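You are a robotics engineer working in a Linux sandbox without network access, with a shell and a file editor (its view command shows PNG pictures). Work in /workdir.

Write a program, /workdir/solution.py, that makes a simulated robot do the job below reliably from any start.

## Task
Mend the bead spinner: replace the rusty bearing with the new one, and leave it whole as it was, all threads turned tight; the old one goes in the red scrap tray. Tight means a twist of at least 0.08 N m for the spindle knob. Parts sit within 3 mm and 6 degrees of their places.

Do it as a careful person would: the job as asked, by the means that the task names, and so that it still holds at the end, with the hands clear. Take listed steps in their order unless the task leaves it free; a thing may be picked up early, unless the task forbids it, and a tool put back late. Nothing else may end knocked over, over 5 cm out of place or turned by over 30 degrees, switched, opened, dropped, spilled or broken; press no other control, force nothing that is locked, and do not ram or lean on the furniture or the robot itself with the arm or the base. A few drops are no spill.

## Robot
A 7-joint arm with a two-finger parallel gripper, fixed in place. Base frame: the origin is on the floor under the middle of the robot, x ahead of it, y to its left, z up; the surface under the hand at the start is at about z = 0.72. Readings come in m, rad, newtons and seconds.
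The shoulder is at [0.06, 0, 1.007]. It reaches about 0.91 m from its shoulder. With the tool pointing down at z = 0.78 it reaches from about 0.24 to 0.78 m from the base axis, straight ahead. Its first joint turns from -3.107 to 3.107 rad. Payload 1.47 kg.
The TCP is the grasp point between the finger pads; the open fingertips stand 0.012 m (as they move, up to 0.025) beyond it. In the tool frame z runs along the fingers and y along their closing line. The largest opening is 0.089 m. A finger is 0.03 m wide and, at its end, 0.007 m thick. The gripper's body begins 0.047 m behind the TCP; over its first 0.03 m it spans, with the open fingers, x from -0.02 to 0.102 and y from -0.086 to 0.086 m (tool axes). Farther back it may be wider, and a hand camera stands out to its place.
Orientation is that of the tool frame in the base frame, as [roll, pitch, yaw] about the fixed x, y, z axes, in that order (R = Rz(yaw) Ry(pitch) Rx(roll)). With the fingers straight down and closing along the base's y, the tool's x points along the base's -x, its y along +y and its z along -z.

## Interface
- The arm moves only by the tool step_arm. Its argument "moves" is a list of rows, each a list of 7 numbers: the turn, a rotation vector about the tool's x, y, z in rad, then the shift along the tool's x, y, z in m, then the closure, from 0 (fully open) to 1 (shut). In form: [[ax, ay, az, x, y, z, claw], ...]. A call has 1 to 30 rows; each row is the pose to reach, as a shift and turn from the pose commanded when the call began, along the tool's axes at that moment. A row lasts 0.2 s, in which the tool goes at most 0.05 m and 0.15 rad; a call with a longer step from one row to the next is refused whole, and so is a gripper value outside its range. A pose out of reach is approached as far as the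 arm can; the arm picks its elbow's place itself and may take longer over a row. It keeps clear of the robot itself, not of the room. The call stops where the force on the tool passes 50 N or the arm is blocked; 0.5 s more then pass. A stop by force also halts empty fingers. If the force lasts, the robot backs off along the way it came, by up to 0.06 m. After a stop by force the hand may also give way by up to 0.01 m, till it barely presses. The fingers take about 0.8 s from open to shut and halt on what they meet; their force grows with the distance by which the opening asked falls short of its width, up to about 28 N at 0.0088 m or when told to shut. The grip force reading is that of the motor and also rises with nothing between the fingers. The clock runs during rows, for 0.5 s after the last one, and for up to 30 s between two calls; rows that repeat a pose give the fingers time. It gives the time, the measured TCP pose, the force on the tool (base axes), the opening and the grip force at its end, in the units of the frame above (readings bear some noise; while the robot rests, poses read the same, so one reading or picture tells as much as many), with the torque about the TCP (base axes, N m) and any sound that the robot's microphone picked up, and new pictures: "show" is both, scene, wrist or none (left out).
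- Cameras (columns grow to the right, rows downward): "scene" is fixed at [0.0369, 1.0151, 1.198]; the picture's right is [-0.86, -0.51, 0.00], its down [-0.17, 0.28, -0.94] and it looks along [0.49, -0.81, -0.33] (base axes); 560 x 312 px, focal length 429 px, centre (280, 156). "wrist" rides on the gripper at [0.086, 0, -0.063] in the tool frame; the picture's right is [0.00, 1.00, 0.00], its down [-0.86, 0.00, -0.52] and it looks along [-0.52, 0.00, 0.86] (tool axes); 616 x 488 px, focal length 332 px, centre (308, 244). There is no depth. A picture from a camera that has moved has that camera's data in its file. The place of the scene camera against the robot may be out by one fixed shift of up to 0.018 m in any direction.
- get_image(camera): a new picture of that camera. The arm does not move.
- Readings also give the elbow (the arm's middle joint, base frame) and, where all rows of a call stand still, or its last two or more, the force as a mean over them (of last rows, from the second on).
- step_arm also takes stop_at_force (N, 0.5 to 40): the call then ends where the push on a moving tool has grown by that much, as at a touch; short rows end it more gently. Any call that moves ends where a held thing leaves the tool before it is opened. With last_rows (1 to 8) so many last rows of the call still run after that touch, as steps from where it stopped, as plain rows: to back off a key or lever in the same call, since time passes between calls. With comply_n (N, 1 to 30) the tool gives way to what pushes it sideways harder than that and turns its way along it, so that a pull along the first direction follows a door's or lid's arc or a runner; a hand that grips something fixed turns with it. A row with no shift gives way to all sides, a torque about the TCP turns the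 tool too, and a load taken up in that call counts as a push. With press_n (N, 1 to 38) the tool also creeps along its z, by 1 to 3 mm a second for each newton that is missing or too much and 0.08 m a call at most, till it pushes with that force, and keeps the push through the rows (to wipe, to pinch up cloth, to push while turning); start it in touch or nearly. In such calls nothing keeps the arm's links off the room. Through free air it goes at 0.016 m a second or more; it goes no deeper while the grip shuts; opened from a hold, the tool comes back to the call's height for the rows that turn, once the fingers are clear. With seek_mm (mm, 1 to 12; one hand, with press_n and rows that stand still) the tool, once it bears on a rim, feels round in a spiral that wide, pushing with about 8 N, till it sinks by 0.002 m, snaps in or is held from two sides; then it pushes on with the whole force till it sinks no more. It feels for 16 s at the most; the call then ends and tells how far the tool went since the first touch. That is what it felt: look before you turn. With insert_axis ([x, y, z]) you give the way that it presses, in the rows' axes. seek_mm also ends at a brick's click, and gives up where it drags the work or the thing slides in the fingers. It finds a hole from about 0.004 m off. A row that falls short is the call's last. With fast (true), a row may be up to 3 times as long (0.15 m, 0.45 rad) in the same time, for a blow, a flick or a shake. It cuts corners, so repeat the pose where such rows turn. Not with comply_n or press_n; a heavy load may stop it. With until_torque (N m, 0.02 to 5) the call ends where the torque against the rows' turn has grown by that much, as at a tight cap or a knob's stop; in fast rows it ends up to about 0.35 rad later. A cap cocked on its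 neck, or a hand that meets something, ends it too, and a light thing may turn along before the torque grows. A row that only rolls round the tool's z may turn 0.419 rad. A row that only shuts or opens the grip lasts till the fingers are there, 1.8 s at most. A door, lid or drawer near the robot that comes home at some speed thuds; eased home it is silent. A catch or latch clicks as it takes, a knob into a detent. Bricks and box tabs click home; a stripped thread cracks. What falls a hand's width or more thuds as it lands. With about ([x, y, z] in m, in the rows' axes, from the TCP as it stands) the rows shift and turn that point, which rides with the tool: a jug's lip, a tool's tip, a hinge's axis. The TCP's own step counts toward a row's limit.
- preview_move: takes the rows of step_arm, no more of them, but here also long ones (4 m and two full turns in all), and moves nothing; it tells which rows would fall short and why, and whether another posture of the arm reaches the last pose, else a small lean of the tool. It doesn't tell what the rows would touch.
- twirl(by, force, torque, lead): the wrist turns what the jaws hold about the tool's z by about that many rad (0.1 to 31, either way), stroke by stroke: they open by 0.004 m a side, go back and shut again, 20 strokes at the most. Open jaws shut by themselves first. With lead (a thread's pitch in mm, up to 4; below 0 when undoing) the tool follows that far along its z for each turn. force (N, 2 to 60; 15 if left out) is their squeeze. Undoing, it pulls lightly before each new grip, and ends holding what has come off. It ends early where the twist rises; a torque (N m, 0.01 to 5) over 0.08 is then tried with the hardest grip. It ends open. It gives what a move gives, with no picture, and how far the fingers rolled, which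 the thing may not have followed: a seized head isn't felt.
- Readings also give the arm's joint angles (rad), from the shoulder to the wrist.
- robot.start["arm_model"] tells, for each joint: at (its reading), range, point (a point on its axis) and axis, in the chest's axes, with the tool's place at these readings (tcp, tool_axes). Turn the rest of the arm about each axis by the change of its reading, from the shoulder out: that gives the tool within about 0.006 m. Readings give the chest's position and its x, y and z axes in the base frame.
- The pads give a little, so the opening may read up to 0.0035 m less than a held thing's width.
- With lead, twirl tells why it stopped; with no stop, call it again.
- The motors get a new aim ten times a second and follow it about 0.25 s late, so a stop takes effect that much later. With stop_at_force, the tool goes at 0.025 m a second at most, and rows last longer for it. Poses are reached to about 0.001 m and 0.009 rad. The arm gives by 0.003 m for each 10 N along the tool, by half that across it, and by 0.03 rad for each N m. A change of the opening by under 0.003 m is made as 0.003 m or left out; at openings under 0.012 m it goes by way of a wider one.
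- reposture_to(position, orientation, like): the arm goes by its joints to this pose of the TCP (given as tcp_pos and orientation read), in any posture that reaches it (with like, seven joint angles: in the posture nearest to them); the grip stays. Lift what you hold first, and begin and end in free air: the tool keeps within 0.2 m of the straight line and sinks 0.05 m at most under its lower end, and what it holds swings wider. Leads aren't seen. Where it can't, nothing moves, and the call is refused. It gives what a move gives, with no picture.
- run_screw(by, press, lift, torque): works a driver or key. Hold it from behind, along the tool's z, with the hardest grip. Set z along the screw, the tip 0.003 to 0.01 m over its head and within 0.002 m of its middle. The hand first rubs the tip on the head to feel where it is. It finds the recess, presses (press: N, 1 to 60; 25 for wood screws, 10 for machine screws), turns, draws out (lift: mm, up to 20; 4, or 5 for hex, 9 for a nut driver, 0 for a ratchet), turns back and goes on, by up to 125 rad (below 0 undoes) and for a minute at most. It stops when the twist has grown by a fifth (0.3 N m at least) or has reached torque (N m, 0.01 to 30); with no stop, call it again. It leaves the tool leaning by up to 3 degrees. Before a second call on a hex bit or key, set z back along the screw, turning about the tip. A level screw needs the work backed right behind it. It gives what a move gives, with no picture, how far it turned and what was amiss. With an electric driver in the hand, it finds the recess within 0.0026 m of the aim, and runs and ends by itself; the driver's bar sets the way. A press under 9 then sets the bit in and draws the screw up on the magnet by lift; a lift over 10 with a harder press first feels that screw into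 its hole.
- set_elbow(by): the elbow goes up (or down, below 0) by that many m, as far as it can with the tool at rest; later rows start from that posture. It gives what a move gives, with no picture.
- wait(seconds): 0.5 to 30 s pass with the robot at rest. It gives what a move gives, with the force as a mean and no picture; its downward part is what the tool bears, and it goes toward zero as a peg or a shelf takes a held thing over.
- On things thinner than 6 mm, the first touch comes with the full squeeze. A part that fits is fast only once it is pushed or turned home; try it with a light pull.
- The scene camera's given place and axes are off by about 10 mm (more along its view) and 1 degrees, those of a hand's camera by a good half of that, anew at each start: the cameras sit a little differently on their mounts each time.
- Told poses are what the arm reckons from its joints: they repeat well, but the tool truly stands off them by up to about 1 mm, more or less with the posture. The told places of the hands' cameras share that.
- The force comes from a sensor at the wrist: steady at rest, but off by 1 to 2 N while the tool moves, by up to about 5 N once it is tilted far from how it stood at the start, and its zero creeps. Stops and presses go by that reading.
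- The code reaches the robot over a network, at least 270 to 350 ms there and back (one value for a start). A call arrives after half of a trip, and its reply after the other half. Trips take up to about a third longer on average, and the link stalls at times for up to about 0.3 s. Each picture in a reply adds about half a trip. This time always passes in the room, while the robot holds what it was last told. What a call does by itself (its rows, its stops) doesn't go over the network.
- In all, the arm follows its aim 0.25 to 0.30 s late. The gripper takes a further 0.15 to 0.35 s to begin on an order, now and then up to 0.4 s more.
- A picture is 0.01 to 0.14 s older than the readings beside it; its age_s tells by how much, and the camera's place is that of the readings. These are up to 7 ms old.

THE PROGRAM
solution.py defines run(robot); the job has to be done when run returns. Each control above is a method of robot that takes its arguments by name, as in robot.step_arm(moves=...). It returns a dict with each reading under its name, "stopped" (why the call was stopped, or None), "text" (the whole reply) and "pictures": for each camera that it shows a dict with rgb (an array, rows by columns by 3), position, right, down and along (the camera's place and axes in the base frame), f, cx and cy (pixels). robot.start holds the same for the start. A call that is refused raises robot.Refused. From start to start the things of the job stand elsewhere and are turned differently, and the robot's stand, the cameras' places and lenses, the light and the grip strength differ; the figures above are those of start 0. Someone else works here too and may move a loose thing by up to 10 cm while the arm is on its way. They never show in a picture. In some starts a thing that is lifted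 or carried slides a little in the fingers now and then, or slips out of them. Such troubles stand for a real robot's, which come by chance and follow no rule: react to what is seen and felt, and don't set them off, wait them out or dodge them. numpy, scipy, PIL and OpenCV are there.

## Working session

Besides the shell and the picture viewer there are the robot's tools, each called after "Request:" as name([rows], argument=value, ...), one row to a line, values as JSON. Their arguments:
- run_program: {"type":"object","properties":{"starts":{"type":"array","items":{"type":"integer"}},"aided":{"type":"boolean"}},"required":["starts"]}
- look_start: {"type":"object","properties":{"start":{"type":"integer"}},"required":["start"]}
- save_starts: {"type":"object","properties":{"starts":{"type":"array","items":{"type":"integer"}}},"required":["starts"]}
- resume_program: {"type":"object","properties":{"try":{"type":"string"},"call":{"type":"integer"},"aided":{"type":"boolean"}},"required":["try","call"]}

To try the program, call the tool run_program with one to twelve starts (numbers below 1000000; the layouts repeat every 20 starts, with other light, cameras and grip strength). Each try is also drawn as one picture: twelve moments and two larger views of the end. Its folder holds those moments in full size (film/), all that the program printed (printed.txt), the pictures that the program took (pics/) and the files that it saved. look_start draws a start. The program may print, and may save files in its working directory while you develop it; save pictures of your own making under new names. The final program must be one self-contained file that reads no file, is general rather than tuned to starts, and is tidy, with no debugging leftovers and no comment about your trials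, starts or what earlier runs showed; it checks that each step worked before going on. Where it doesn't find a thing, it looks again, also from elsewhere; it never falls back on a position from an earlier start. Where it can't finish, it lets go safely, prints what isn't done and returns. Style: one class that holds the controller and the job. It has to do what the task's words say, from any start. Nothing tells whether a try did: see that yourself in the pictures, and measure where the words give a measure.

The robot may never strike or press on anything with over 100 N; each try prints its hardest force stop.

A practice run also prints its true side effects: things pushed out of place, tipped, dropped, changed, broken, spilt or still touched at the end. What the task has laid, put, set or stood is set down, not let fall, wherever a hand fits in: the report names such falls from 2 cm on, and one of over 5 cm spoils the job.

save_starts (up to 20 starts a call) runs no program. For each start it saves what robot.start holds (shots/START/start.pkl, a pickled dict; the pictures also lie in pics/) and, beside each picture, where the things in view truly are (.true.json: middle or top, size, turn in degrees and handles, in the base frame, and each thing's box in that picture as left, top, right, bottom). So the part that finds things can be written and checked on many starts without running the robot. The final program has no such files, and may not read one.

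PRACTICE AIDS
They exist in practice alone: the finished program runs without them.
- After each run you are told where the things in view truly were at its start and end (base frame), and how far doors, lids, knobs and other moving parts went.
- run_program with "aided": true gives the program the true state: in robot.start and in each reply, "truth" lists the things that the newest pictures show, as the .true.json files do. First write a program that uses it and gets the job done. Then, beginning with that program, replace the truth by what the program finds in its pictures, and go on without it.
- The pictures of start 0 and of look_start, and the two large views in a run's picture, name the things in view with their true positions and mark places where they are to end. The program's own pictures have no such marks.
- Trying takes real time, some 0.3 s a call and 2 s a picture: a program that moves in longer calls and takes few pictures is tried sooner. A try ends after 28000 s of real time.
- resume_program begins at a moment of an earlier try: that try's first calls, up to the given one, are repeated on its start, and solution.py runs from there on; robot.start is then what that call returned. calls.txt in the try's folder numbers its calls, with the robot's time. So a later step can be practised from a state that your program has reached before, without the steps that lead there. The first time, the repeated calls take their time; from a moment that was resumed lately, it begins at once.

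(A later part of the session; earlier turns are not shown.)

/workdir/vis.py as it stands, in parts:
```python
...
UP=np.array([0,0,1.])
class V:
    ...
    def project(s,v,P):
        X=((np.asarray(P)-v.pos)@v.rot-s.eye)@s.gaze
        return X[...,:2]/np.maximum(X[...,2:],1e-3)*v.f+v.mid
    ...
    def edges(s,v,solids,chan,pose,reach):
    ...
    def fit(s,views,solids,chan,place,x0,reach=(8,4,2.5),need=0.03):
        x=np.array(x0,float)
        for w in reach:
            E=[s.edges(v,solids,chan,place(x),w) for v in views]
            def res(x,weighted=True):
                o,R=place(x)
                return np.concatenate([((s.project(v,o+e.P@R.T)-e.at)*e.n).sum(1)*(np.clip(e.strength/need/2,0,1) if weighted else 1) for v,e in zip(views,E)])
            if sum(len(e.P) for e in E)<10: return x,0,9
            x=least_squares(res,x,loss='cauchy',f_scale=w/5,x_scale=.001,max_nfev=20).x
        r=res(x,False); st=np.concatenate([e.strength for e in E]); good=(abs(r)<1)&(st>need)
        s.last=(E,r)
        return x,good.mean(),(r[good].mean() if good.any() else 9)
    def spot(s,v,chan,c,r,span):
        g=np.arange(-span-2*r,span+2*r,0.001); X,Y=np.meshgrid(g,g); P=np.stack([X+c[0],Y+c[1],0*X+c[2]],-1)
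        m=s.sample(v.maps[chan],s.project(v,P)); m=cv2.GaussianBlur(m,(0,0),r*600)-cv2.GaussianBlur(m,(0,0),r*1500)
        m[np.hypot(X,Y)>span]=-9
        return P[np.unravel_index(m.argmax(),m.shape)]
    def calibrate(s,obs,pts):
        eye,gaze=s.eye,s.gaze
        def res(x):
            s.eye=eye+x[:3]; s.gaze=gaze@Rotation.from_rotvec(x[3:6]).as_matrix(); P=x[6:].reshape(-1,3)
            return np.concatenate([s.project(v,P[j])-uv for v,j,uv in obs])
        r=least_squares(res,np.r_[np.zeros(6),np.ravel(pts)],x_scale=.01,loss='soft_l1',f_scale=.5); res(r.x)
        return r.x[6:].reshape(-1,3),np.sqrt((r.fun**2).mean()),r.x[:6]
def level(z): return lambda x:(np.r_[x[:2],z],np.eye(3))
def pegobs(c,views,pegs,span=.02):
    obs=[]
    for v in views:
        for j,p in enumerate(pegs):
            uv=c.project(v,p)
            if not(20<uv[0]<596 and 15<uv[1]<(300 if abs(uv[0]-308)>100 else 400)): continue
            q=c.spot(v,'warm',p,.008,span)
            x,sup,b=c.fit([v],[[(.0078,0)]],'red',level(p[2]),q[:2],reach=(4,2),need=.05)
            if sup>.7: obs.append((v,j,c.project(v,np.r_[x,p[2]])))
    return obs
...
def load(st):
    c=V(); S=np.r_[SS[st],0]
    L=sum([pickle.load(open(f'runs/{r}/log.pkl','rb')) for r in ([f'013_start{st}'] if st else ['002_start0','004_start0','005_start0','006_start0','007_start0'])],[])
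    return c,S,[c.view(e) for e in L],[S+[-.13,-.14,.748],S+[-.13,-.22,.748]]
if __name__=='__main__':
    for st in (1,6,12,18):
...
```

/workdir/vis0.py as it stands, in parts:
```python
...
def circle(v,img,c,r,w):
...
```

```bash
cd /workdir && for f in e3.py e4.py e5.py e6.py e8.py show.py crop.py last.sh; do echo "=== $f"; cat $f; done; ls runs; nproc; free -g
```

```text
=== e3.py
def run(robot):
    b = B(robot); b.take(robot.wait(seconds=0.5)); b.claw = 1.0
    S = np.array([0.485, 0.264, 0.0]); Z = np.array([0, 0, 1.]); R = att(-0.3)
    P1 = S + [-0.13, -0.14, 0]; P2 = S + [-0.13, -0.22, 0]; Q = S + [0, -0.17, 0]
    b.go(P1 + Z * 0.91, R); b.over(P1 + Z * 0.80, R); b.snap('knob over peg')
    b.down(0.035); b.say('knob down'); b.text()
    b.grip(0.55); b.say('open'); b.go(P1 + Z * 0.80, R, step=0.015); b.truth('spindle knob')
    b.go(P1 + Z * 0.91, R); b.over(S + Z * 0.91, R); b.snap('over grip'); b.over(S + Z * 0.862, R, 0.015); b.snap('at grip')
    b.grip(1.0); b.say('grip')
    for i in range(3):
        b.go(b.p + Z * 0.004, step=0.002, hold=2); b.say('lift')
    b.go(S + Z * 0.92, R, step=0.01, hold=2); b.say('lifted'); b.truth('twirl grip', 'spinner bowl')
    b.go(P2 + Z * 0.92, R); b.over(P2 + Z * 0.81, R); b.snap('grip over peg')
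    b.down(0.035); b.say('grip down')
    b.grip(0.55); b.go(P2 + Z * 0.82, R, step=0.015); b.truth('twirl grip')
    b.go(P2 + Z * 0.91, R); b.over(S + Z * 0.91, R); b.snap('over bowl'); b.over(S + Z * 0.833, R, 0.015); b.snap('at bowl')
    b.grip(1.0); b.say('grip bowl')
    for i in range(3):
        b.go(b.p + Z * 0.004, step=0.002, hold=2); b.say('lift')
    b.go(S + Z * 0.935, R, step=0.01, hold=2); b.say('lifted'); b.truth('spinner bowl', 'rusty bearing')
    b.go(Q + Z * 0.935, R); b.over(Q + Z * 0.81, R); b.down(0.03); b.say('bowl down')
    b.grip(0.55); b.go(Q + Z * 0.85, R, step=0.015); b.truth('spinner bowl')
    b.go(Q + Z * 0.92, R); b.over(S + Z * 0.92, R); T = b.truth('rusty bearing', 'spinner foot'); print(list(T))
    Rt = att(-1.05, 0.61); h = Rt @ np.array([0.007, 0, 0.0215])
    b.claw = 0.45
    b.over(S + Z * 0.90 - h, Rt); b.say('tilted'); b.text(); b.snap('tilt over')
    b.over(S + Z * 0.84 - h, Rt, 0.015); b.say('tilted'); b.snap('tilt mid')
=== e4.py
def run(robot):
    b = B(robot); b.take(robot.wait(seconds=0.5)); b.claw = 0.45
    S = np.array([0.485, 0.264, 0.0]); Z = np.array([0, 0, 1.]); R = att(-0.3)
    P1 = S + [-0.13, -0.14, 0]; P2 = S + [-0.13, -0.22, 0]; Q = S + [0, -0.17, 0]; N = S + [-0.13, 0.14, 0]; T = S + [0.01, 0.2, 0]
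    Rt = att(-1.05, 0.61); h = Rt @ np.array([0.007, 0, 0.0215]); print(h)
    b.go(S + Z * 0.80 - h, Rt, step=0.005, hold=0, stop_at_force=5); b.say('a')
    b.go(S + Z * 0.7795 - h, Rt, step=0.005, hold=0, stop_at_force=5); b.say('b'); b.snap('at old')
    b.grip(1.0); b.say('grip old'); b.snap('grip old')
    for i in range(2):
        b.go(b.p + Z * 0.004, step=0.002, hold=2); b.say('lift')
    b.go(S + Z * 0.83 - h, Rt, step=0.006, hold=1); b.say('lift')
    b.go(S + Z * 0.885 - h, Rt, step=0.006, hold=1); b.say('lifted'); b.truth('rusty bearing')
    b.go(T + Z * 0.885 - h, Rt); b.over(T + Z * 0.78 - h, Rt); b.snap('over tray'); b.text()
    b.down(0.035); b.say('old down'); b.grip(0.5); b.go(T + Z * 0.82 - h, Rt, step=0.015); b.truth('rusty bearing')
    b.over(N + Z * 0.82 - h, Rt); b.snap('over new'); b.text()
    b.go(N + Z * 0.77 - h, Rt, step=0.015); b.go(N + Z * 0.7535 - h, Rt, step=0.005, hold=0, stop_at_force=5); b.say('at new'); b.text(); b.snap('at new')
    b.grip(1.0); b.say('grip new'); b.snap('grip new')
    b.go(N + Z * 0.77 - h, Rt, step=0.005); b.say('lift'); b.go(N + Z * 0.89 - h, Rt); b.truth('new bearing')
    b.go(S + Z * 0.89 - h, Rt); b.go(S + Z * 0.88 - h, Rt, step=0.005); b.say('over S'); b.truth('new bearing')
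    for z in (0.865, 0.85, 0.82, 0.79, 0.775):
        b.go(S + Z * z - h, Rt, step=0.005, hold=0, stop_at_force=5); b.say('ins %g' % z)
        if b.d['stopped']: break
    b.truth('new bearing')
=== e5.py
def run(robot):
    b = B(robot); b.take(robot.wait(seconds=0.5)); b.claw = 1.0
    S = np.array([0.485, 0.264, 0.0]); Z = np.array([0, 0, 1.]); R = att(-0.3)
    P1 = S + [-0.13, -0.14, 0]; P2 = S + [-0.13, -0.22, 0]; Q = S + [0, -0.17, 0]; N = S + [-0.13, 0.14, 0]; T = S + [0.01, 0.2, 0]
    Rt = att(-1.05, 0.61); h = Rt @ np.array([0.007, 0, 0.0215])
    def tol(name, R, base, z0, z1, offs):
        ex = -R[:, 0].copy(); ex[2] = 0; ex /= np.linalg.norm(ex); ey = R[:, 1]
        for ox, oy in offs:
            o = (ex * ox + ey * oy) / 1000
            b.go(base + o + Z * (z0 + 0.006), R, step=0.01); b.go(base + o + Z * z0, R, step=0.004)
            b.go(base + o + Z * z1, R, step=0.003, hold=0, stop_at_force=5)
            d = b.p - base
            print(name, (ox, oy), 'xy', round(d @ ex * 1000, 1), round(d @ ey * 1000, 1), 'z', round(d[2], 4), 'F', round(b.F @ ex, 1), round(b.F @ ey, 1), b.F[2], 'stop' if b.d['stopped'] else '')
            b.go(b.p + Z * (z0 + 0.006 - d[2]), R, step=0.006, hold=0)
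    b.go(S + Z * 0.885 - h, Rt, step=0.006)
    tol('bearing', Rt, S - h, 0.877, 0.848, [(1.5, 0), (0, 1.5), (-2.5, 0), (0, -2.5), (3.5, 0), (0, 3.5)])
    b.truth('new bearing')
    b.go(S + Z * 0.88 - h, Rt, step=0.005); b.go(S + Z * 0.775 - h, Rt, step=0.005, hold=0, stop_at_force=8); b.say('seat')
    b.grip(0.5); b.go(S + Z * 0.90 - h, Rt, step=0.015); b.truth('new bearing')
    b.claw = 0.55; b.go(Q + Z * 0.92, R); b.over(Q + Z * 0.85, R); b.snap('over bowl'); b.go(Q + Z * 0.81, R, 0.015); b.go(Q + Z * 0.792, R, 0.005); b.grip(1.0); b.say('bowl')
    b.go(Q + Z * 0.935, R, 0.02); b.go(S + Z * 0.935, R); b.truth('spinner bowl')
    tol('bowl', R, S, 0.92, 0.89, [(1.5, 0), (0, -2.5), (-2.5, 0), (0, 3.5)])
    b.truth('spinner bowl')
    b.go(S + Z * 0.92, R, step=0.005); b.go(S + Z * 0.828, R, step=0.005, hold=0, stop_at_force=8); b.say('seat')
    b.grip(0.55); b.go(S + Z * 0.92, R, step=0.015); b.truth('spinner bowl')
    b.go(P2 + Z * 0.92, R); b.over(P2 + Z * 0.82, R); b.go(P2 + Z * 0.7835, R, 0.008); b.grip(1.0); b.say('sleeve')
    b.go(P2 + Z * 0.92, R, 0.02); b.go(S + Z * 0.92, R); b.truth('twirl grip')
    tol('sleeve', R, S, 0.907, 0.88, [(1.5, 0), (0, -2.5), (-2.5, 0), (0, 3.5)])
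    b.go(S + Z * 0.907, R, step=0.005); b.go(S + Z * 0.857, R, step=0.005, hold=0, stop_at_force=8); b.say('seat')
    b.grip(0.55); b.go(S + Z * 0.92, R, step=0.015); b.truth('twirl grip')
    b.go(P1 + Z * 0.92, R); b.over(P1 + Z * 0.81, R); b.go(P1 + Z * 0.771, R, 0.008); b.grip(1.0); b.say('knob')
    b.go(P1 + Z * 0.92, R, 0.02); b.go(S + Z * 0.91, R); b.truth('spindle knob')
    tol('knob', R, S, 0.895, 0.88, [(0, 2.5), (-2.5, 0), (0, -1.5), (1.5, 0)])
    b.go(S + Z * 0.895, R, step=0.005); b.go(S + Z * 0.88, R, step=0.003, hold=0, stop_at_force=5); b.say('knob on'); b.truth('spindle knob')
=== e6.py
def run(robot):
    b = B(robot); b.take(robot.wait(seconds=0.5)); b.claw = 1.0; b.say('begin')
    S = np.array([0.485, 0.264, 0.0]); Z = np.array([0, 0, 1.]); R = att(-0.3); P1 = S + [-0.13, -0.14, 0]
    b.go(b.p + Z * 0.03, step=0.01); b.claw = 0.55
    b.go(P1 + Z * 0.92, R); b.over(P1 + Z * 0.81, R); b.go(P1 + Z * 0.78, R, 0.008); b.go(P1 + Z * 0.773, R, 0.004); b.grip(1.0); b.say('knob')
    b.go(b.p + Z * 0.01, R, 0.0015); b.say('up')
    b.go(P1 + Z * 0.92, R, 0.02); b.go(S + Z * 0.91, R); b.truth('spindle knob')
    if b.w < 0.01: return
    b.go(S + Z * 0.90, R, step=0.005); b.go(S + Z * 0.897, R, step=0.005); b.go(S + Z * 0.88, R, step=0.003, hold=0, stop_at_force=5); b.say('knob on'); b.truth('spindle knob', 'spinner foot')
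    for by in (6.28, 25, 12):
        b.take(robot.twirl(by=by, lead=1.0, force=15, torque=0.12)); b.say('twirl'); b.text()
        b.truth('spindle knob', 'spinner foot')
        if b.d['stopped']: break
    b.grip(1.0); b.take(robot.wait(seconds=0.5)); b.say('held')
    for i in range(3):
        b.take(robot.step_arm(moves=[[0, 0, 0.02 * k, 0, 0, 0, 1.0] for k in range(1, 5)], until_torque=0.1)); b.say('try')
        b.truth('spindle knob', 'spinner foot')
        if b.d['stopped']: break
    b.grip(0.55); b.go(b.p + Z * 0.05)
=== e8.py
def run(robot):
    b = B(robot); Z = np.array([0, 0, 1.])
    S = np.array([o['centre'] for o in robot.start['truth'] if o['name'] == 'spinner bowl'][0]); S[2] = 0
    print('S', S)
    def view(name, tgt, yaw, tilt, dist):
        R = att(yaw, tilt); p = b.aim(tgt, R, dist)
        b.go(p, R, hold=1); print(name, 'err', b.p - p, b.d['joint angles'], b.d['stopped'], b.d['time_s'])
        b.snap(name)
    R = att(0, -0.35); p = b.aim(S + [-0.05, 0, 0.744], R, 0.44)
    az = math.atan2(p[1], p[0] - 0.06)
    b.take(robot.reposture_to(position=list(p), orientation=list(Rot.from_matrix(R).as_euler('xyz')), like=[az, 0.1, 0, 1.5, 0, 1.8, az - 3.14])); b.say('repo'); print(p, b.d['joint angles'])
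    b.snap('over')
    P = S + [-0.13, -0.18, 0.748]
    view('c0', P, 0, -0.2, 0.27)
    view('c1', P, 0, 0.0, 0.17)
    view('c2', P, -1.0, -0.5, 0.17)
    view('c3', P, -1.57, 0.15, 0.26)
    view('c4', P, -2.6, 0.0, 0.2)
    view('c5', P, -3.14, -0.4, 0.2)
    b.go(b.p + Z * 0.12)
    R = att(-1.57); b.go(S + Z * 0.98, R); b.snap('s98'); b.go(S + Z * 0.915, R); b.snap('s915')
    view('stop', S + Z * 0.80, -1.57, -0.54, 0.21)
    b.go(S + Z * 0.96, R)
    N = S + [-0.13, 0.14, 0]
    b.go(N + Z * 0.96, R); b.go(N + Z * 0.86, R); b.snap('n86')
    Rt = att(math.atan2(N[1], N[0] - 0.06) - 1.57, 0.56); h = Rt @ np.array([0.009, 0, 0.02]); b.claw = 0.45
    b.go(N + Z * 0.81 - h, Rt); b.snap('ntilt'); print(b.d['joint angles'])
    b.go(b.p + Z * 0.12)
=== show.py
import pickle,sys,cv2,numpy as np
run=sys.argv[1]; L=pickle.load(open(f'{run}/log.pkl','rb'))
idx=[int(a) for a in sys.argv[2].split(',')] if len(sys.argv)>2 and sys.argv[2]!='all' else range(len(L))
nc=int(sys.argv[3]) if len(sys.argv)>3 else 3
ims=[]
for i in idx:
    im=np.ascontiguousarray(L[i]['pic']['rgb'][:,:,::-1]); 
    if im.shape[0]!=488: im=cv2.copyMakeBorder(im,0,488-im.shape[0],0,616-im.shape[1],cv2.BORDER_CONSTANT)
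    cv2.putText(im,f"{i} {L[i]['name']}",(5,20),0,0.6,(0,255,255),2); ims.append(im)
while len(ims)%nc: ims.append(ims[0]*0)
cv2.imwrite('v/a.png',np.vstack([np.hstack(ims[r:r+nc]) for r in range(0,len(ims),nc)]))
=== crop.py
import pickle,sys,cv2,numpy as np
# crop.py run idx:cx:cy:half ...
run=sys.argv[1]; L=pickle.load(open(f'{run}/log.pkl','rb'))
ims=[]
S=480
for a in sys.argv[2:]:
    i,cx,cy,h=map(int,a.split(':'))
    im=L[i]['pic']['rgb'][:,:,::-1]
    im=cv2.copyMakeBorder(im,200,200,200,200,cv2.BORDER_CONSTANT)[cy-h+200:cy+h+200,cx-h+200:cx+h+200]
    im=cv2.resize(im,(S,S),interpolation=cv2.INTER_CUBIC); im=(255*(im/255.)**0.75).astype(np.uint8)
    cv2.putText(im,a+' '+L[i]['name'],(5,20),0,0.6,(0,255,255),2); ims.append(im)
nc=min(3,len(ims))
while len(ims)%nc: ims.append(ims[0]*0)
cv2.imwrite('v/a.png',np.vstack([np.hstack(ims[r:r+nc]) for r in range(0,len(ims),nc)]))
=== last.sh
d=$(ls -d runs/* | tail -1); echo $d; tail -1 $d/calls.txt; cut -c1-${2:-200} $d/printed.txt | head -${1:-20}; python3 show.py $d all 4;  python3 -c "
import cv2
im=cv2.imread('v/a.png');cv2.imwrite('v/a.png',cv2.resize(im,None,fx=.7,fy=.7,interpolation=cv2.INTER_AREA))"
002_start0
003_start0
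004_start0
005_start0
006_start0
007_start0
008_start0
009_start0
010_start0
011_start0
012_start2
013_start1
013_start12
013_start18
013_start6
2
               total        used        free      shared  buff/cache   available
Mem:               3           0           3           0           0           3
Swap:              0           0           0
```

```bash
cd /workdir && python3 show.py runs/013_start6 all 4 && python3 -c "
import cv2
im=cv2.imread('v/a.png');cv2.imwrite('v/a.png',cv2.resize(im,None,fx=.75,fy=.75,interpolation=cv2.INTER_AREA))"
```

```text
(no output)
```

View /workdir/v/a.png

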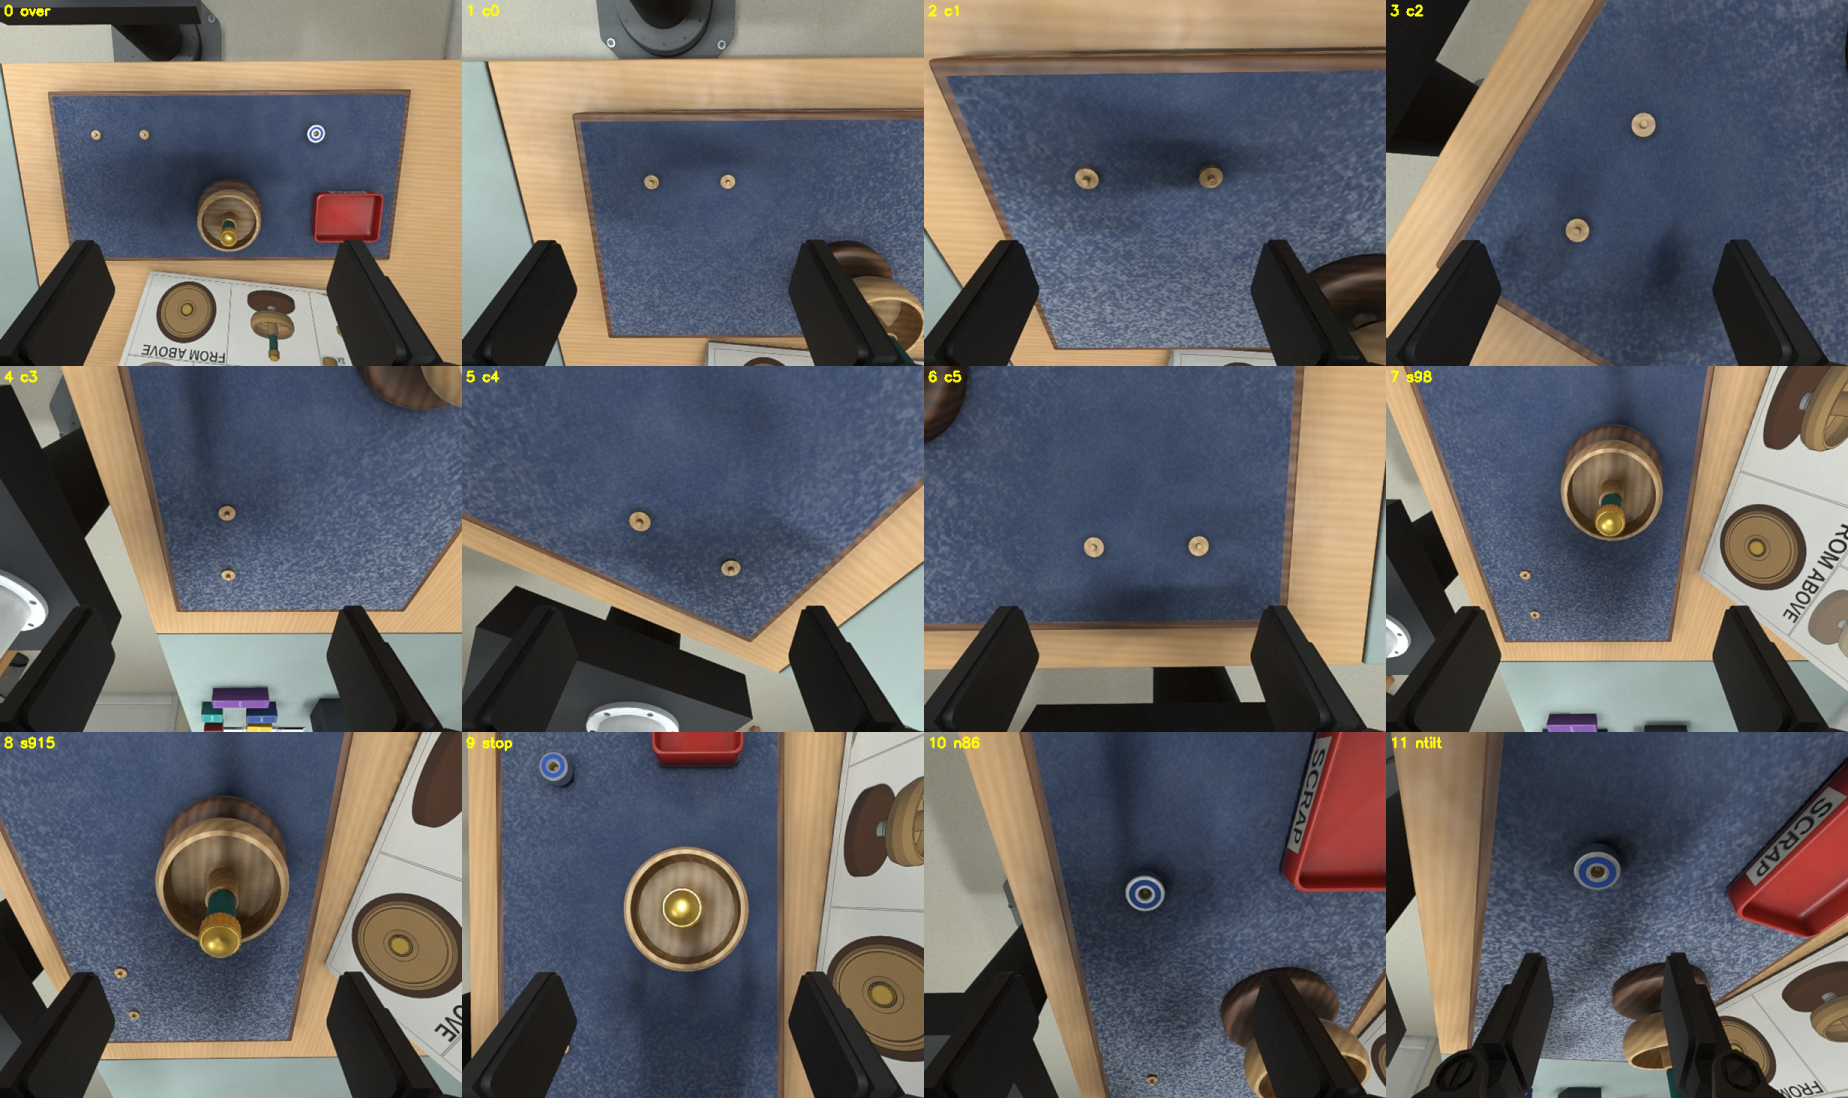

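View /workdir/start0/pics/000_scene.png

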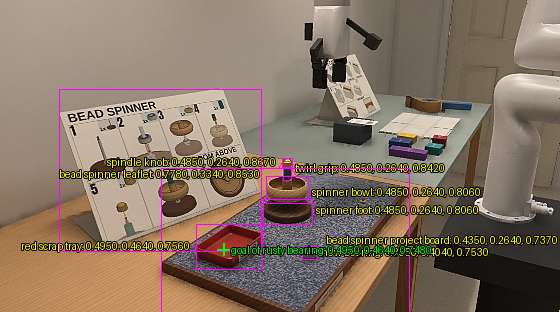

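```bash
cd /workdir && cat > t1.py <<'E'
from vis import *
ims=[]
for st in (1,6,12,18):
    c,S,W,pegs=load(st); row=[]
    for v in W[:9]:
      for j,p in enumerate(pegs[:1]):
        q=c.spot(v,'warm',p,.008,.03)
        x,sup,b=c.fit([v],[[(.0078,0)]],'red',level(p[2]),q[:2],reach=(4,2),need=.05)
        uv=c.project(v,np.r_[x,p[2]]); E,r=c.last
        print(st,v.name,((q-p)*1000).round(1)[:2],((x-p[:2])*1000).round(1),round(sup,2),round(b,2),np.median(E[0].strength).round(3))
        k=4;h=26;u0=(uv-h).round().astype(int)
        im=cv2.copyMakeBorder(v.rgb[:,:,::-1],50,50,50,50,0)[u0[1]+50:u0[1]+50+2*h,u0[0]+50:u0[0]+50+2*h]
        im=cv2.resize(im,None,fx=k,fy=k,interpolation=cv2.INTER_CUBIC)
        for a in E[0].at: cv2.circle(im,tuple(((a-u0+.5)*k).astype(int).tolist()),1,(0,255,0),-1)
        row.append(im)
    ims.append(np.hstack(row))
cv2.imwrite('v/a.png',np.vstack(ims))
E
python3 t1.py
```

```text
1 over [1. 0.] [ 0.9 -0.5] 1.0 0.27 0.477
1 c0 [-3. -4.] [-2.7 -4. ] 0.97 0.47 0.46
1 c1 [-5. -5.] [-4.  -5.5] 0.47 0.3 0.279
1 c2 [-4. -1.] [-3.4 -0.9] 0.44 0.26 0.53
1 c3 [-3.  2.] [-2.5  1.5] 0.72 0.4 0.359
1 c4 [1. 2.] [0.7 1.5] 0.56 0.35 0.468
1 c5 [2. 2.] [2.1 1.6] 0.56 0.36 0.565
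1 s98 [1. 3.] [0.1 2.4] 1.0 0.33 0.38
1 s915 [1. 5.] [0.5 3.5] 0.75 0.11 0.336
6 over [-3. -5.] [-3.4 -5.7] 1.0 0.04 0.425
6 c0 [-4. -3.] [-3.4 -2.5] 1.0 -0.1 0.461
6 c1 [-4. -2.] [-2.9 -1.8] 1.0 -0.23 0.251
6 c2 [-6.  2.] [-5.6  2. ] 1.0 -0.4 0.47
6 c3 [-4.  4.] [-3.7  3.6] 1.0 -0.07 0.368
6 c4 [1. 7.] [-0.1  6.7] 1.0 -0.14 0.417
6 c5 [2. 7.] [1.9 7.5] 1.0 -0.19 0.473
6 s98 [-5.  3.] [-5.9  2.5] 1.0 0.08 0.421
6 s915 [-7.  3.] [-7.1  1.7] 0.91 0.04 0.374
12 over [1. 2.] [1.4 1.4] 1.0 0.15 0.371
12 c0 [ 0. -2.] [-0.1 -1.5] 1.0 0.28 0.417
12 c1 [-1. -2.] [ 0.1 -2.4] 0.62 0.35 0.248
12 c2 [-1. -2.] [-0.7 -1.6] 0.53 0.32 0.414
12 c3 [-2. -1.] [-1.7 -1.3] 1.0 0.31 0.317
12 c4 [-1.  0.] [-1.8 -0.6] 0.78 0.41 0.36
12 c5 [-1.  0.] [-1.7  0. ] 0.72 0.43 0.461
12 s98 [1. 1.] [ 0.7 -0. ] 1.0 0.24 0.333
12 s915 [1. 2.] [0.6 0.9] 0.91 0.16 0.318
18 over [ 4. -1.] [ 4.4 -1.4] 1.0 -0.12 0.427
18 c0 [3. 5.] [2.8 4.7] 1.0 -0.34 0.482
18 c1 [2. 6.] [2.4 6.7] 0.56 -0.28 0.252
18 c2 [4. 1.] [3.3 1. ] 0.62 -0.39 0.514
18 c3 [ 3. -3.] [ 2.6 -3.1] 1.0 -0.42 0.308
18 c4 [-3. -2.] [-2.7 -2.3] 0.62 -0.32 0.433
18 c5 [-5. -1.] [-4.9 -1. ] 1.0 -0.51 0.5
18 s98 [-1. -9.] [ -1.3 -10. ] 1.0 -0.15 0.388
18 s915 [ -3. -11.] [ -3.2 -12. ] 0.84 -0.17 0.357
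```

View /workdir/v/a.png

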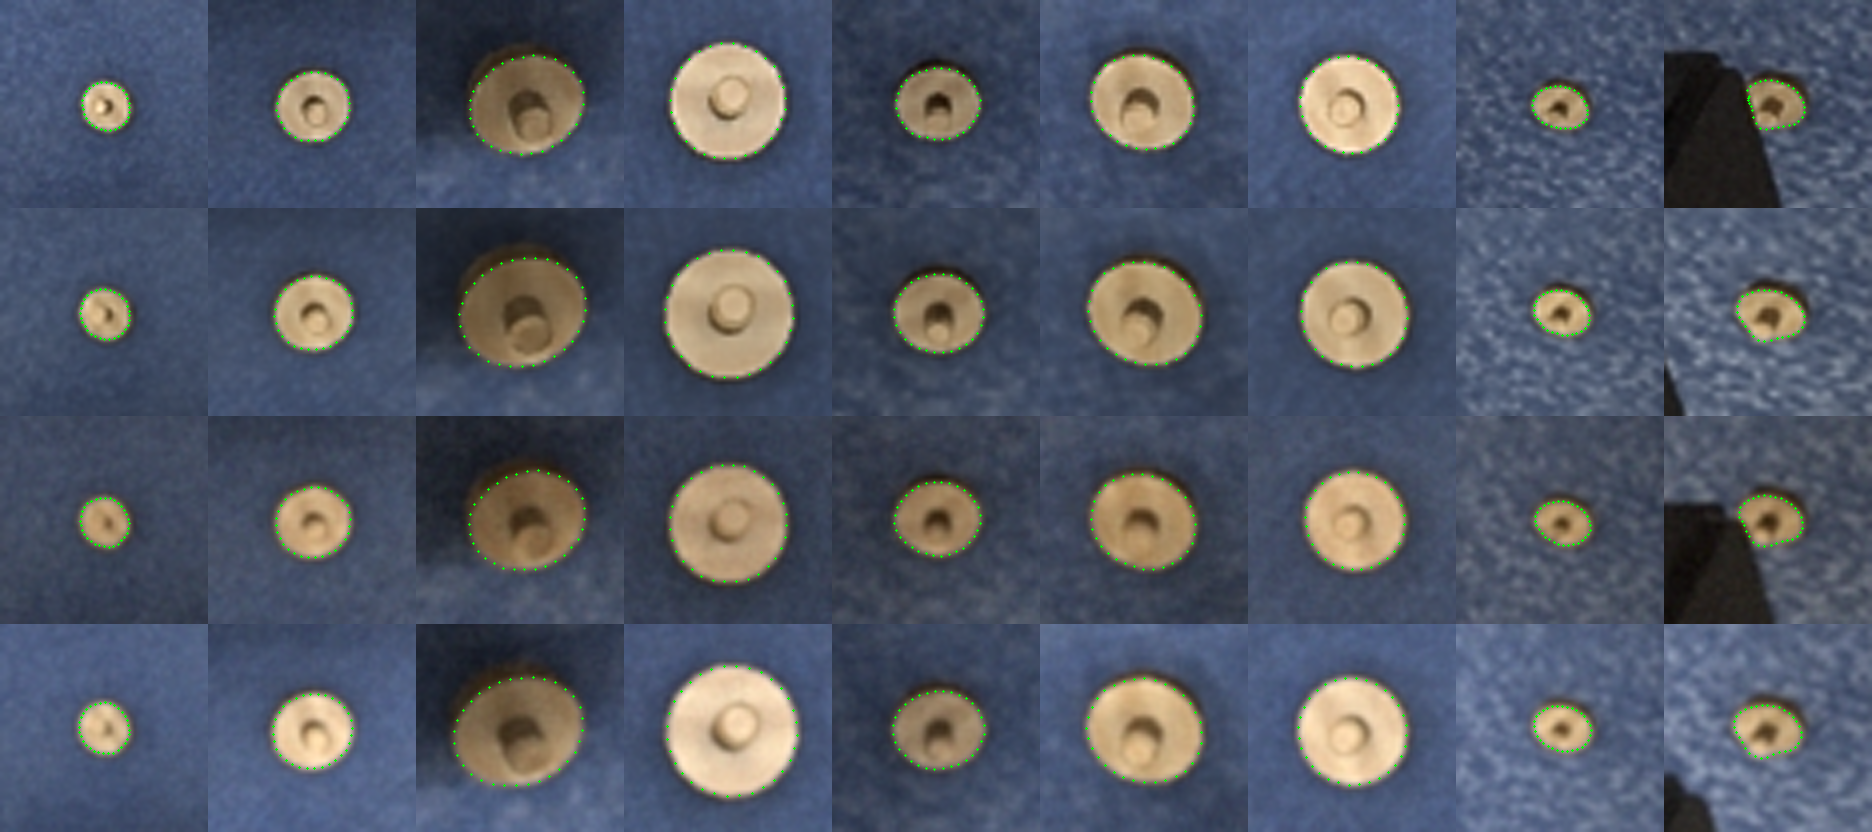

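```bash
cd /workdir && python3 - <<'E'
s=open('vis.py').read()
s=s.replace("""        x=np.array(x0,float)
        for w in reach:
            E=[s.edges(v,solids,chan,place(x),w) for v in views]
            def res(x,weighted=True):
                o,R=place(x)
                return np.concatenate([((s.project(v,o+e.P@R.T)-e.at)*e.n).sum(1)*""","""        x=np.r_[x0,0.]
        for w in reach:
            E=[s.edges(v,solids,chan,place(x[:-1]),w) for v in views]
            def res(x,weighted=True):
                o,R=place(x[:-1])
                return np.concatenate([(((s.project(v,o+e.P@R.T)-e.at)*e.n).sum(1)+x[-1]*1000)*""")
s=s.replace("return x,0,9","return x[:-1],0,9").replace("return x,good.mean(),(r[good].mean() if good.any() else 9)","return x[:-1],good.mean(),x[-1]*1000")
s=s.replace("span=.02)","span=.03)").replace("reach=(4,2),need=.05","reach=(4,3),need=.05").replace("if sup>.7","if sup>.93")
open('vis.py','w').write(s)
E
python3 vis.py; python3 - <<'E'
import sys; sys.path.insert(0,'/workdir')
from vis import *
c,S,W,pegs=load(0)
for i,v in enumerate(W): print(i,v.name,v.rgb.shape[0],(v.pos-S).round(3),v.w,end=' | ')
E
```

```text
1 [('over', 0), ('over', 1), ('c0', 0), ('c0', 1), ('c1', 0), ('c1', 1), ('c2', 0), ('c2', 1), ('c3', 0), ('c3', 1), ('c4', 0), ('c4', 1), ('c5', 0), ('c5', 1), ('s98', 0)]
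   0.27 [ 0.4269  2.8782 -8.6332] [ 0.38 -0.    0.33] [-0.14  0.22 -0.05 -0.17  0.38 -0.12]
   0.18 [ 0.3623  2.8074 -8.1865] [ 0.36 -0.03  0.41] [-0.24  0.07 -0.22 -0.41  0.34 -0.2 ]
   0.02 [ 0.0481  2.6974 -8.2666] [ 0.39 -0.05  0.39] [-0.15 -0.17 -0.18 -0.29  0.15 -0.06]
   0.06 [-0.2646  2.6255 -8.3723] [0.49 0.01 0.2 ] [-0.18 -0.08 -0.35 -0.04  0.19 -0.25]
   0.14 [ 0.7511  2.5702 -8.7346] [0.37 0.05 0.36] [-0.34  0.27 -0.35 -0.42  0.24 -0.37]
6 [('over', 0), ('over', 1), ('c0', 0), ('c0', 1), ('c1', 0), ('c1', 1), ('c2', 0), ('c2', 1), ('c3', 0), ('c3', 1), ('c4', 0), ('c4', 1), ('c5', 0), ('c5', 1), ('s98', 0)]
   0.68 [-5.6853  4.8285  5.4243] [-0.08 -0.22  0.23] [-0.18  0.53  0.38  0.02  0.28  0.47]
   0.48 [-6.0095  5.1167  5.82  ] [-0.15 -0.37  0.47] [-0.    0.07  0.85 -0.22  0.19  0.97]
   0.25 [-4.9005  5.0116  6.9105] [-0.57 -0.62  1.26] [-0.38 -0.45  1.51 -1.84  0.29  2.08]
   0.51 [-5.97    4.6254  6.057 ] [-0.05 -0.29  0.29] [-0.53  0.18  0.68 -0.55  0.4   1.07]
   0.41 [-5.4832  4.4984  5.2656] [-0.09 -0.16  0.24] [-0.23  0.63  0.14 -0.05  0.13  0.27]
12 [('over', 0), ('over', 1), ('c0', 0), ('c0', 1), ('c1', 0), ('c1', 1), ('c2', 0), ('c2', 1), ('c3', 0), ('c3', 1), ('c4', 0), ('c4', 1), ('c5', 0), ('c5', 1), ('s98', 0)]
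   0.22 [ 4.2669  0.6167 -5.4961] [-0.01  0.08  0.08] [-0.62  0.53 -0.16 -0.9   0.42 -0.06]
   0.22 [ 4.631   0.4792 -5.8812] [-0.02  0.13  0.02] [-0.68  0.7  -0.27 -0.86  0.35 -0.16]
   0.12 [ 2.2243  0.2793 -5.3378] [ 0.49  0.27 -0.73] [-0.65  0.59 -0.95  0.21  0.68 -0.77]
   0.21 [ 3.6089  0.4551 -5.4467] [ 0.11  0.1  -0.08] [-0.54  0.36 -0.3  -0.66  0.38 -0.04]
   0.24 [ 3.7707  0.8846 -4.4412] [-0.01  0.01  0.07] [-0.56  0.42 -0.41 -0.89  0.74 -0.32]
18 [('over', 0), ('over', 1), ('c0', 0), ('c0', 1), ('c1', 0), ('c1', 1), ('c2', 0), ('c2', 1), ('c3', 0), ('c3', 1), ('c4', 0), ('c4', 1), ('c5', 0), ('c5', 1), ('s98', 0)]
   0.27 [-3.0138 -2.6681 10.7861] [ 0.21 -0.13  0.99] [-0.41 -0.08 -0.34 -0.76 -0.08 -0.22]
   0.26 [-3.1355 -2.9475 10.3278] [ 0.3  -0.06  0.82] [-0.52 -0.07 -0.28 -0.6  -0.23 -0.16]
   0.04 [-3.8066 -2.9299 10.9608] [ 0.37 -0.14  0.81] [-0.62 -0.48 -0.19 -0.72 -0.12  0.15]
   0.07 [-2.8999 -3.0822 10.1652] [ 0.23 -0.13  0.97] [-0.61 -0.35  0.06 -0.91 -0.45  0.36]
   0.06 [-3.2648 -2.3745 12.063 ] [ 0.11 -0.23  1.13] [-0.33 -0.18 -0.76 -0.91  0.22 -0.51]
0 claw0.7 488 [-0.058 -0.086  1.041] 0.0269 | 1 claw1 488 [-0.058 -0.086  1.041] 0.0 | 2 over 488 [-0.083  0.     1.096] 0.0889 | 3 top 488 [0.04  0.    0.921] 0.0889 | 4 obl 488 [-0.018  0.     0.938] 0.0889 | 5 side 488 [-0.086 -0.036  0.898] 0.0889 | 6 side2 488 [-0.082 -0.045  0.858] 0.0889 | 7 nb 488 [-0.127  0.142  0.827] 0.0889 | 8 nb2 488 [-0.144  0.125  0.815] 0.0889 | 9 peg 488 [-0.148 -0.164  0.958] 0.0889 | 10 peg 488 [-0.122 -0.164  0.813] 0.0889 | 11 peg2 488 [-0.141 -0.164  0.813] 0.0889 | 12 spindle knob 488 [0.    0.    0.886] 0.0328 | 13 spindle knob 488 [-0.     0.     0.892] 0.0218 | 14 spindle knob 488 [0.    0.001 0.912] 0.0218 | 15 knob over peg 488 [-0.13 -0.14  0.8 ] 0.0218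 | 16 spindle knob 488 [-0.13 -0.14  0.8 ] 0.0398 | 17 over grip 488 [ 0.    -0.     0.911] 0.0398 | 18 at grip 488 [-0.    -0.     0.863] 0.0398 | 19 twirl grip 488 [0.   0.   0.92] 0.0179 | 20 grip over peg 488 [-0.13 -0.22  0.81] 0.0179 | 21 twirl grip 488 [-0.131 -0.22   0.82 ] 0.0398 | 22 over bowl 488 [ 0.    -0.001  0.91 ] 0.0398 | 23 at bowl 488 [0.001 0.    0.833] 0.0398 | 24 spinner bowl 488 [-0.     0.     0.935] 0.0218 | 25 spinner bowl 488 [-0.    -0.169  0.849] 0.0398 | 26 rusty bearing 488 [0.   0.   0.92] 0.0398 | 27 tilt over 488 [-0.003  0.006  0.921] 0.0488 | 28 tilt mid 488 [-0.003  0.006  0.862] 0.0488 | 29 at old 488 [-0.003  0.006  0.801] 0.0488 | 30 grip old 488 [-0.003  0.006  0.801] 0.0277 | 31 rusty bearing 488 [-0.004  0.005  0.907] 0.0277 | 32 over tray 488 [0.008 0.206 0.802] 0.0277 | 33 rusty bearing 488 [0.007 0.206 0.842] 0.0445 | 34 over new 488 [-0.133  0.146  0.842] 0.0445 | 35 at new 488 [-0.133  0.147  0.775] 0.0445 | 36 grip new 488 [-0.133  0.147  0.775] 0.0277 | 37 new bearing 488 [-0.134  0.146  0.912] 0.0277 | 38 new bearing 488 [-0.003  0.005  0.901] 0.0277 | 39 new bearing 488 [-0.003  0.006  0.801] 0.0277 | 40 new bearing 488 [0.    0.007 0.904] 0.0277 | 41 new bearing 488 [-0.003  0.006  0.921] 0.0445 | 42 over bowl 488 [-0.   -0.17  0.85] 0.0398 | 43 spinner bowl 488 [-0.    -0.     0.935] 0.0215 | 44 spinner bowl 488 [0.    0.003 0.926] 0.0215 | 45 spinner bowl 488 [-0.    0.    0.92] 0.0398 | 46 twirl grip 488 [-0.     0.001  0.919] 0.0175 | 47 twirl grip 488 [ 0.    -0.001  0.92 ] 0.0398 | 48 spindle knob 488 [0.    0.001 0.91 ] 0.0215 | 49 spindle knob 488 [0.001 0.    0.89 ] 0.0215 | 
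```

```bash
cd /workdir && cat > t2.py <<'E'
from vis import *
for st in (1,6,12,18):
    c,S,W,pegs=load(st); obs=pegobs(c,W,pegs)
    eye,gaze=c.eye,c.gaze
    for mode in ('','f','k','fk','fkc'):
        def res(x):
            c.eye=eye+x[:3]; c.gaze=gaze@Rotation.from_rotvec(x[3:6]).as_matrix(); P=x[6:12].reshape(-1,3); out=[]
            for v,j,uv in obs:
                d=(c.project(v,P[j])-v.mid)/v.f
                d=d*(1+x[12]*('f' in mode))*(1+x[13]*('k' in mode)*(d@d))
                out.append(d*v.f+v.mid-uv+x[14:16]*100*('c' in mode))
            return np.concatenate(out)
        r=least_squares(res,np.r_[np.zeros(6),np.ravel(pegs),0,0,0,0],x_scale=.01); x=r.x
        print(st,mode.ljust(3),round(W[0].f,1),'rms',np.sqrt((r.fun**2).mean()).round(2),(x[:3]*1000).round(1),np.degrees(x[3:6]).round(2),((x[6:12]-np.ravel(pegs))*1000).round(1),x[12:])
        if mode=='': print('   ',[(o[0].name,*q.round(1).tolist()) for o,q in zip(obs,r.fun.reshape(-1,2))])
E
python3 t2.py; cat runs/013_start6/printed.txt
```

```text
1     332.1 rms 0.27 [ 0.5  2.9 -8.7] [ 0.38 -0.    0.34] [-0.1  0.2 -0.  -0.2  0.4 -0.1] [0. 0. 0. 0.]
    [('over', 0.0, 0.0), ('over', 0.0, 0.0), ('c0', 0.0, 0.2), ('c0', 0.0, 0.2), ('c1', -0.1, 0.4), ('c1', 0.1, 0.3), ('c2', -0.2, -0.3), ('c2', -0.1, -0.2), ('c3', -0.5, -0.1), ('c3', -0.4, -0.2), ('c4', -0.2, -0.5), ('c4', 0.2, -0.5), ('c5', 0.5, 0.2), ('c5', 0.4, 0.4), ('s98', 0.1, 0.0)]
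1 f   332.1 rms 0.27 [ 0.8  3.  -9.2] [ 0.38 -0.03  0.34] [-0.1  0.3 -0.  -0.2  0.3 -0.1] [0.0024 0.     0.     0.    ]
1 k   332.1 rms 0.27 [ 0.5  2.9 -8.7] [ 0.38 -0.02  0.34] [-0.1  0.2 -0.  -0.2  0.4 -0.1] [0.0176 0.0027 0.     0.    ]
1 fk  332.1 rms 0.27 [ 0.8  3.  -9.3] [ 0.38 -0.03  0.35] [-0.1  0.3 -0.  -0.2  0.3 -0.1] [ 0.0027 -0.0011  0.      0.    ]
1 fkc 332.1 rms 0.22 [ 0.3  2.4 -8.5] [0.79 3.52 0.51] [-0.2  0.5  0.5 -0.4  0.2  0.5] [-0.0111 -0.0607  0.199  -0.0274]
6     332.1 rms 0.65 [-6.   5.2  6. ] [-0.08 -0.29  0.21] [-0.1  0.5  0.5  0.1  0.6  0.6] [0. 0. 0. 0.]
    [('over', 0.2, -0.2), ('over', 0.2, -0.2), ('c0', 0.3, 0.8), ('c0', 0.3, 0.7), ('c1', -0.8, 0.2), ('c1', -0.6, 0.2), ('c2', 0.7, -0.3), ('c2', 0.7, -0.2), ('c3', -1.0, -0.9), ('c3', -1.0, -0.9), ('c4', -0.9, 0.2), ('c4', -0.8, 0.2), ('c5', 1.3, -0.2), ('c5', 1.3, -0.0), ('s98', 0.0, 0.6)]
6 f   332.1 rms 0.65 [-5.6  5.3  5.4] [-0.07 -0.32  0.21] [-0.1  0.6  0.5  0.1  0.5  0.5] [0.003 0.    0.    0.   ]
6 k   332.1 rms 0.65 [-6.   5.3  5.8] [-0.06 -0.31  0.2 ] [-0.1  0.5  0.5  0.1  0.5  0.5] [0.1373 0.0055 0.     0.    ]
6 fk  332.1 rms 0.65 [-5.7  5.3  5.5] [-0.07 -0.33  0.2 ] [-0.1  0.6  0.5  0.1  0.5  0.5] [0.0021 0.0027 0.     0.    ]
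6 fkc 332.1 rms 0.61 [-5.4  5.   5.4] [1.89 0.92 0.44] [-0.   0.7  0.9 -0.2  0.5  1.1] [-0.0031 -0.0073  0.0691 -0.1215]
12     332.1 rms 0.22 [ 4.3  0.5 -5.5] [-0.01  0.1   0.08] [-0.6  0.6 -0.2 -0.9  0.4 -0.1] [0. 0. 0. 0.]
    [('over', -0.0, 0.1), ('over', -0.2, 0.1), ('c0', 0.0, 0.2), ('c0', 0.1, 0.2), ('c1', 0.2, 0.2), ('c1', 0.3, 0.1), ('c2', -0.6, -0.2), ('c2', -0.4, -0.1), ('c3', 0.3, 0.0), ('c3', -0.0, -0.3), ('c4', 0.3, -0.1), ('c4', 0.4, -0.0), ('c5', -0.1, 0.0), ('c5', -0.1, 0.1), ('s98', -0.0, -0.3)]
12 f   332.1 rms 0.22 [ 3.9  0.4 -4.8] [-0.02  0.12  0.07] [-0.6  0.5 -0.2 -0.9  0.5 -0. ] [-0.0029  0.      0.      0.    ]
12 k   332.1 rms 0.22 [ 4.2  0.4 -5.3] [-0.03  0.13  0.09] [-0.6  0.5 -0.1 -0.9  0.5 -0. ] [-1.219  -0.0085  0.      0.    ]
12 fk  332.1 rms 0.22 [ 4.2  0.4 -5.3] [-0.03  0.13  0.09] [-0.6  0.5 -0.1 -0.9  0.5 -0. ] [ 0.     -0.0086  0.      0.    ]
12 fkc 332.1 rms 0.17 [ 3.6 -0.1 -4.5] [-0.78  3.88  0.14] [-0.7  0.8  0.2 -1.1  0.2  0.4] [-0.0132 -0.0755  0.2115  0.0437]
18     332.1 rms 0.27 [-3.  -2.7 10.5] [ 0.23 -0.12  0.96] [-0.4 -0.1 -0.3 -0.7 -0.1 -0.1] [0. 0. 0. 0.]
    [('over', 0.1, 0.2), ('over', -0.1, 0.1), ('c0', 0.5, 0.3), ('c0', 0.4, 0.4), ('c1', -0.3, 0.2), ('c1', -0.1, 0.1), ('c2', -0.1, -0.1), ('c2', -0.1, -0.2), ('c3', -0.3, -0.4), ('c3', -0.4, -0.6), ('c4', 0.2, 0.2), ('c4', 0.2, 0.1), ('c5', 0.1, -0.2), ('c5', 0.3, -0.1), ('s98', -0.4, -0.1)]
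18 f   332.1 rms 0.26 [-3.4 -2.8 11.2] [ 0.23 -0.08  0.96] [-0.4 -0.1 -0.3 -0.7 -0.1 -0.1] [-0.0032  0.      0.      0.    ]
18 k   332.1 rms 0.27 [-3.  -2.8 10.6] [ 0.22 -0.1   0.97] [-0.4 -0.1 -0.3 -0.8 -0.1 -0.1] [ 0.     -0.0049  0.      0.    ]
18 fk  332.1 rms 0.26 [-3.4 -2.8 11.2] [ 0.23 -0.08  0.96] [-0.4 -0.1 -0.3 -0.7 -0.1 -0.1] [-0.0034  0.0005  0.      0.    ]
18 fkc 332.1 rms 0.24 [-3.9 -3.2 11.9] [-0.17  1.86  0.97] [-0.5  0.  -0.  -0.9 -0.2  0.2] [-0.0109 -0.041   0.1091  0.023 ]
S [0.485 0.264 0.   ]
repo t 2.1 p [0.4093 0.2638 1.0873] o [3.14, -0.349, -3.14] F [-0.2  0.  -0.3] T [0.0, 0.0, 0.0] w 0.0888 0.0 stop  []
[0.4091 0.264  1.0869] [0.548, 0.12, -0.009, 1.532, 0.182, 1.789, -2.592]
c0 err [-0.001 -0.    -0.   ] [0.408, -0.422, -0.141, 2.548, 0.0, 1.206, -2.857] None 4.9
c1 err [0.0007 0.0004 0.0006] [0.398, -0.319, -0.127, 2.803, -0.068, 0.654, -2.81] None 7.0
c2 err [ 0.0002 -0.0006 -0.0005] [0.272, -0.005, -0.347, 2.522, 0.471, 0.993, -2.545] None 10.3
c3 err [-0.0002  0.0003  0.0006] [0.316, -0.325, 0.241, 2.559, -0.063, 0.974, -0.995] None 13.1
c4 err [-0.0005 -0.0003 -0.0005] [0.113, -0.325, 0.183, 2.716, 0.093, 0.747, -0.328] None 16.4
c5 err [-0.0002 -0.0003 -0.0003] [0.86, -0.902, -0.705, 3.084, -1.129, 0.721, 1.124] None 20.4
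stop err [-0.0001 -0.0007 -0.0002] [1.958, -0.885, -1.536, 2.285, -0.571, 0.75, -0.838] None 30.4
[3.058, -1.176, -1.576, 1.899, -1.312, 1.672, -0.197]
```

```bash
cd /workdir && cat > ov.py <<'E'
from vis import *
def rect(c,v,S,half=.07,z0=.735,z1=.885,k=4000):
    eye=v.pos+v.rot@c.eye; d=eye-S; d[2]=0; d/=np.linalg.norm(d); t=np.cross(UP,d)
    A,Z=np.meshgrid(np.arange(-half,half,1/k),np.arange(z1,z0,-1/k))
    uv=c.project(v,S*[1,1,0]+A[...,None]*t+Z[...,None]*UP).astype(np.float32)
    im=cv2.remap(v.rgb[:,:,::-1],uv[...,0],uv[...,1],cv2.INTER_CUBIC); im=(255*(im/255.)**.7).astype(np.uint8)
    for z in np.arange(.74,z1,.01):
        y=int((z1-z)*k); cv2.line(im,(0,y),(25,y),(0,255,255),1); cv2.putText(im,'%.0f'%((z-.744)*1000),(28,y+4),0,.4,(0,255,255),1)
    for a in np.arange(-.06,.061,.01):
        x=int((a+half)*k); cv2.line(im,(x,0),(x,15),(0,255,255),1)
    return im
def cal0():
    c,S,W,pegs=load(0); obs=pegobs(c,[W[i] for i in (2,3,4,5,9,10,11,12,13,14)],pegs)
    print([(o[0].name,o[1]) for o in obs]); print(c.calibrate(obs,pegs)); return c,S,W
if __name__=='__main__':
    c,S,W=cal0()
    cv2.imwrite('v/a.png',np.vstack([np.hstack([rect(c,W[i],S) for i in r]) for r in ((5,6,28),(27,38,41))]))
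E
python3 ov.py
```

```text
[('over', 0), ('over', 1), ('top', 0), ('top', 1), ('peg', 0), ('peg', 1), ('peg', 0), ('peg', 1)]
(array([[0.3543, 0.098 , 0.7476],
       [0.3542, 0.0179, 0.7477]]), np.float64(0.02916097703076335), array([ 0.004 , -0.0275, -0.0004,  0.0096,  0.0199,  0.0102]))
```

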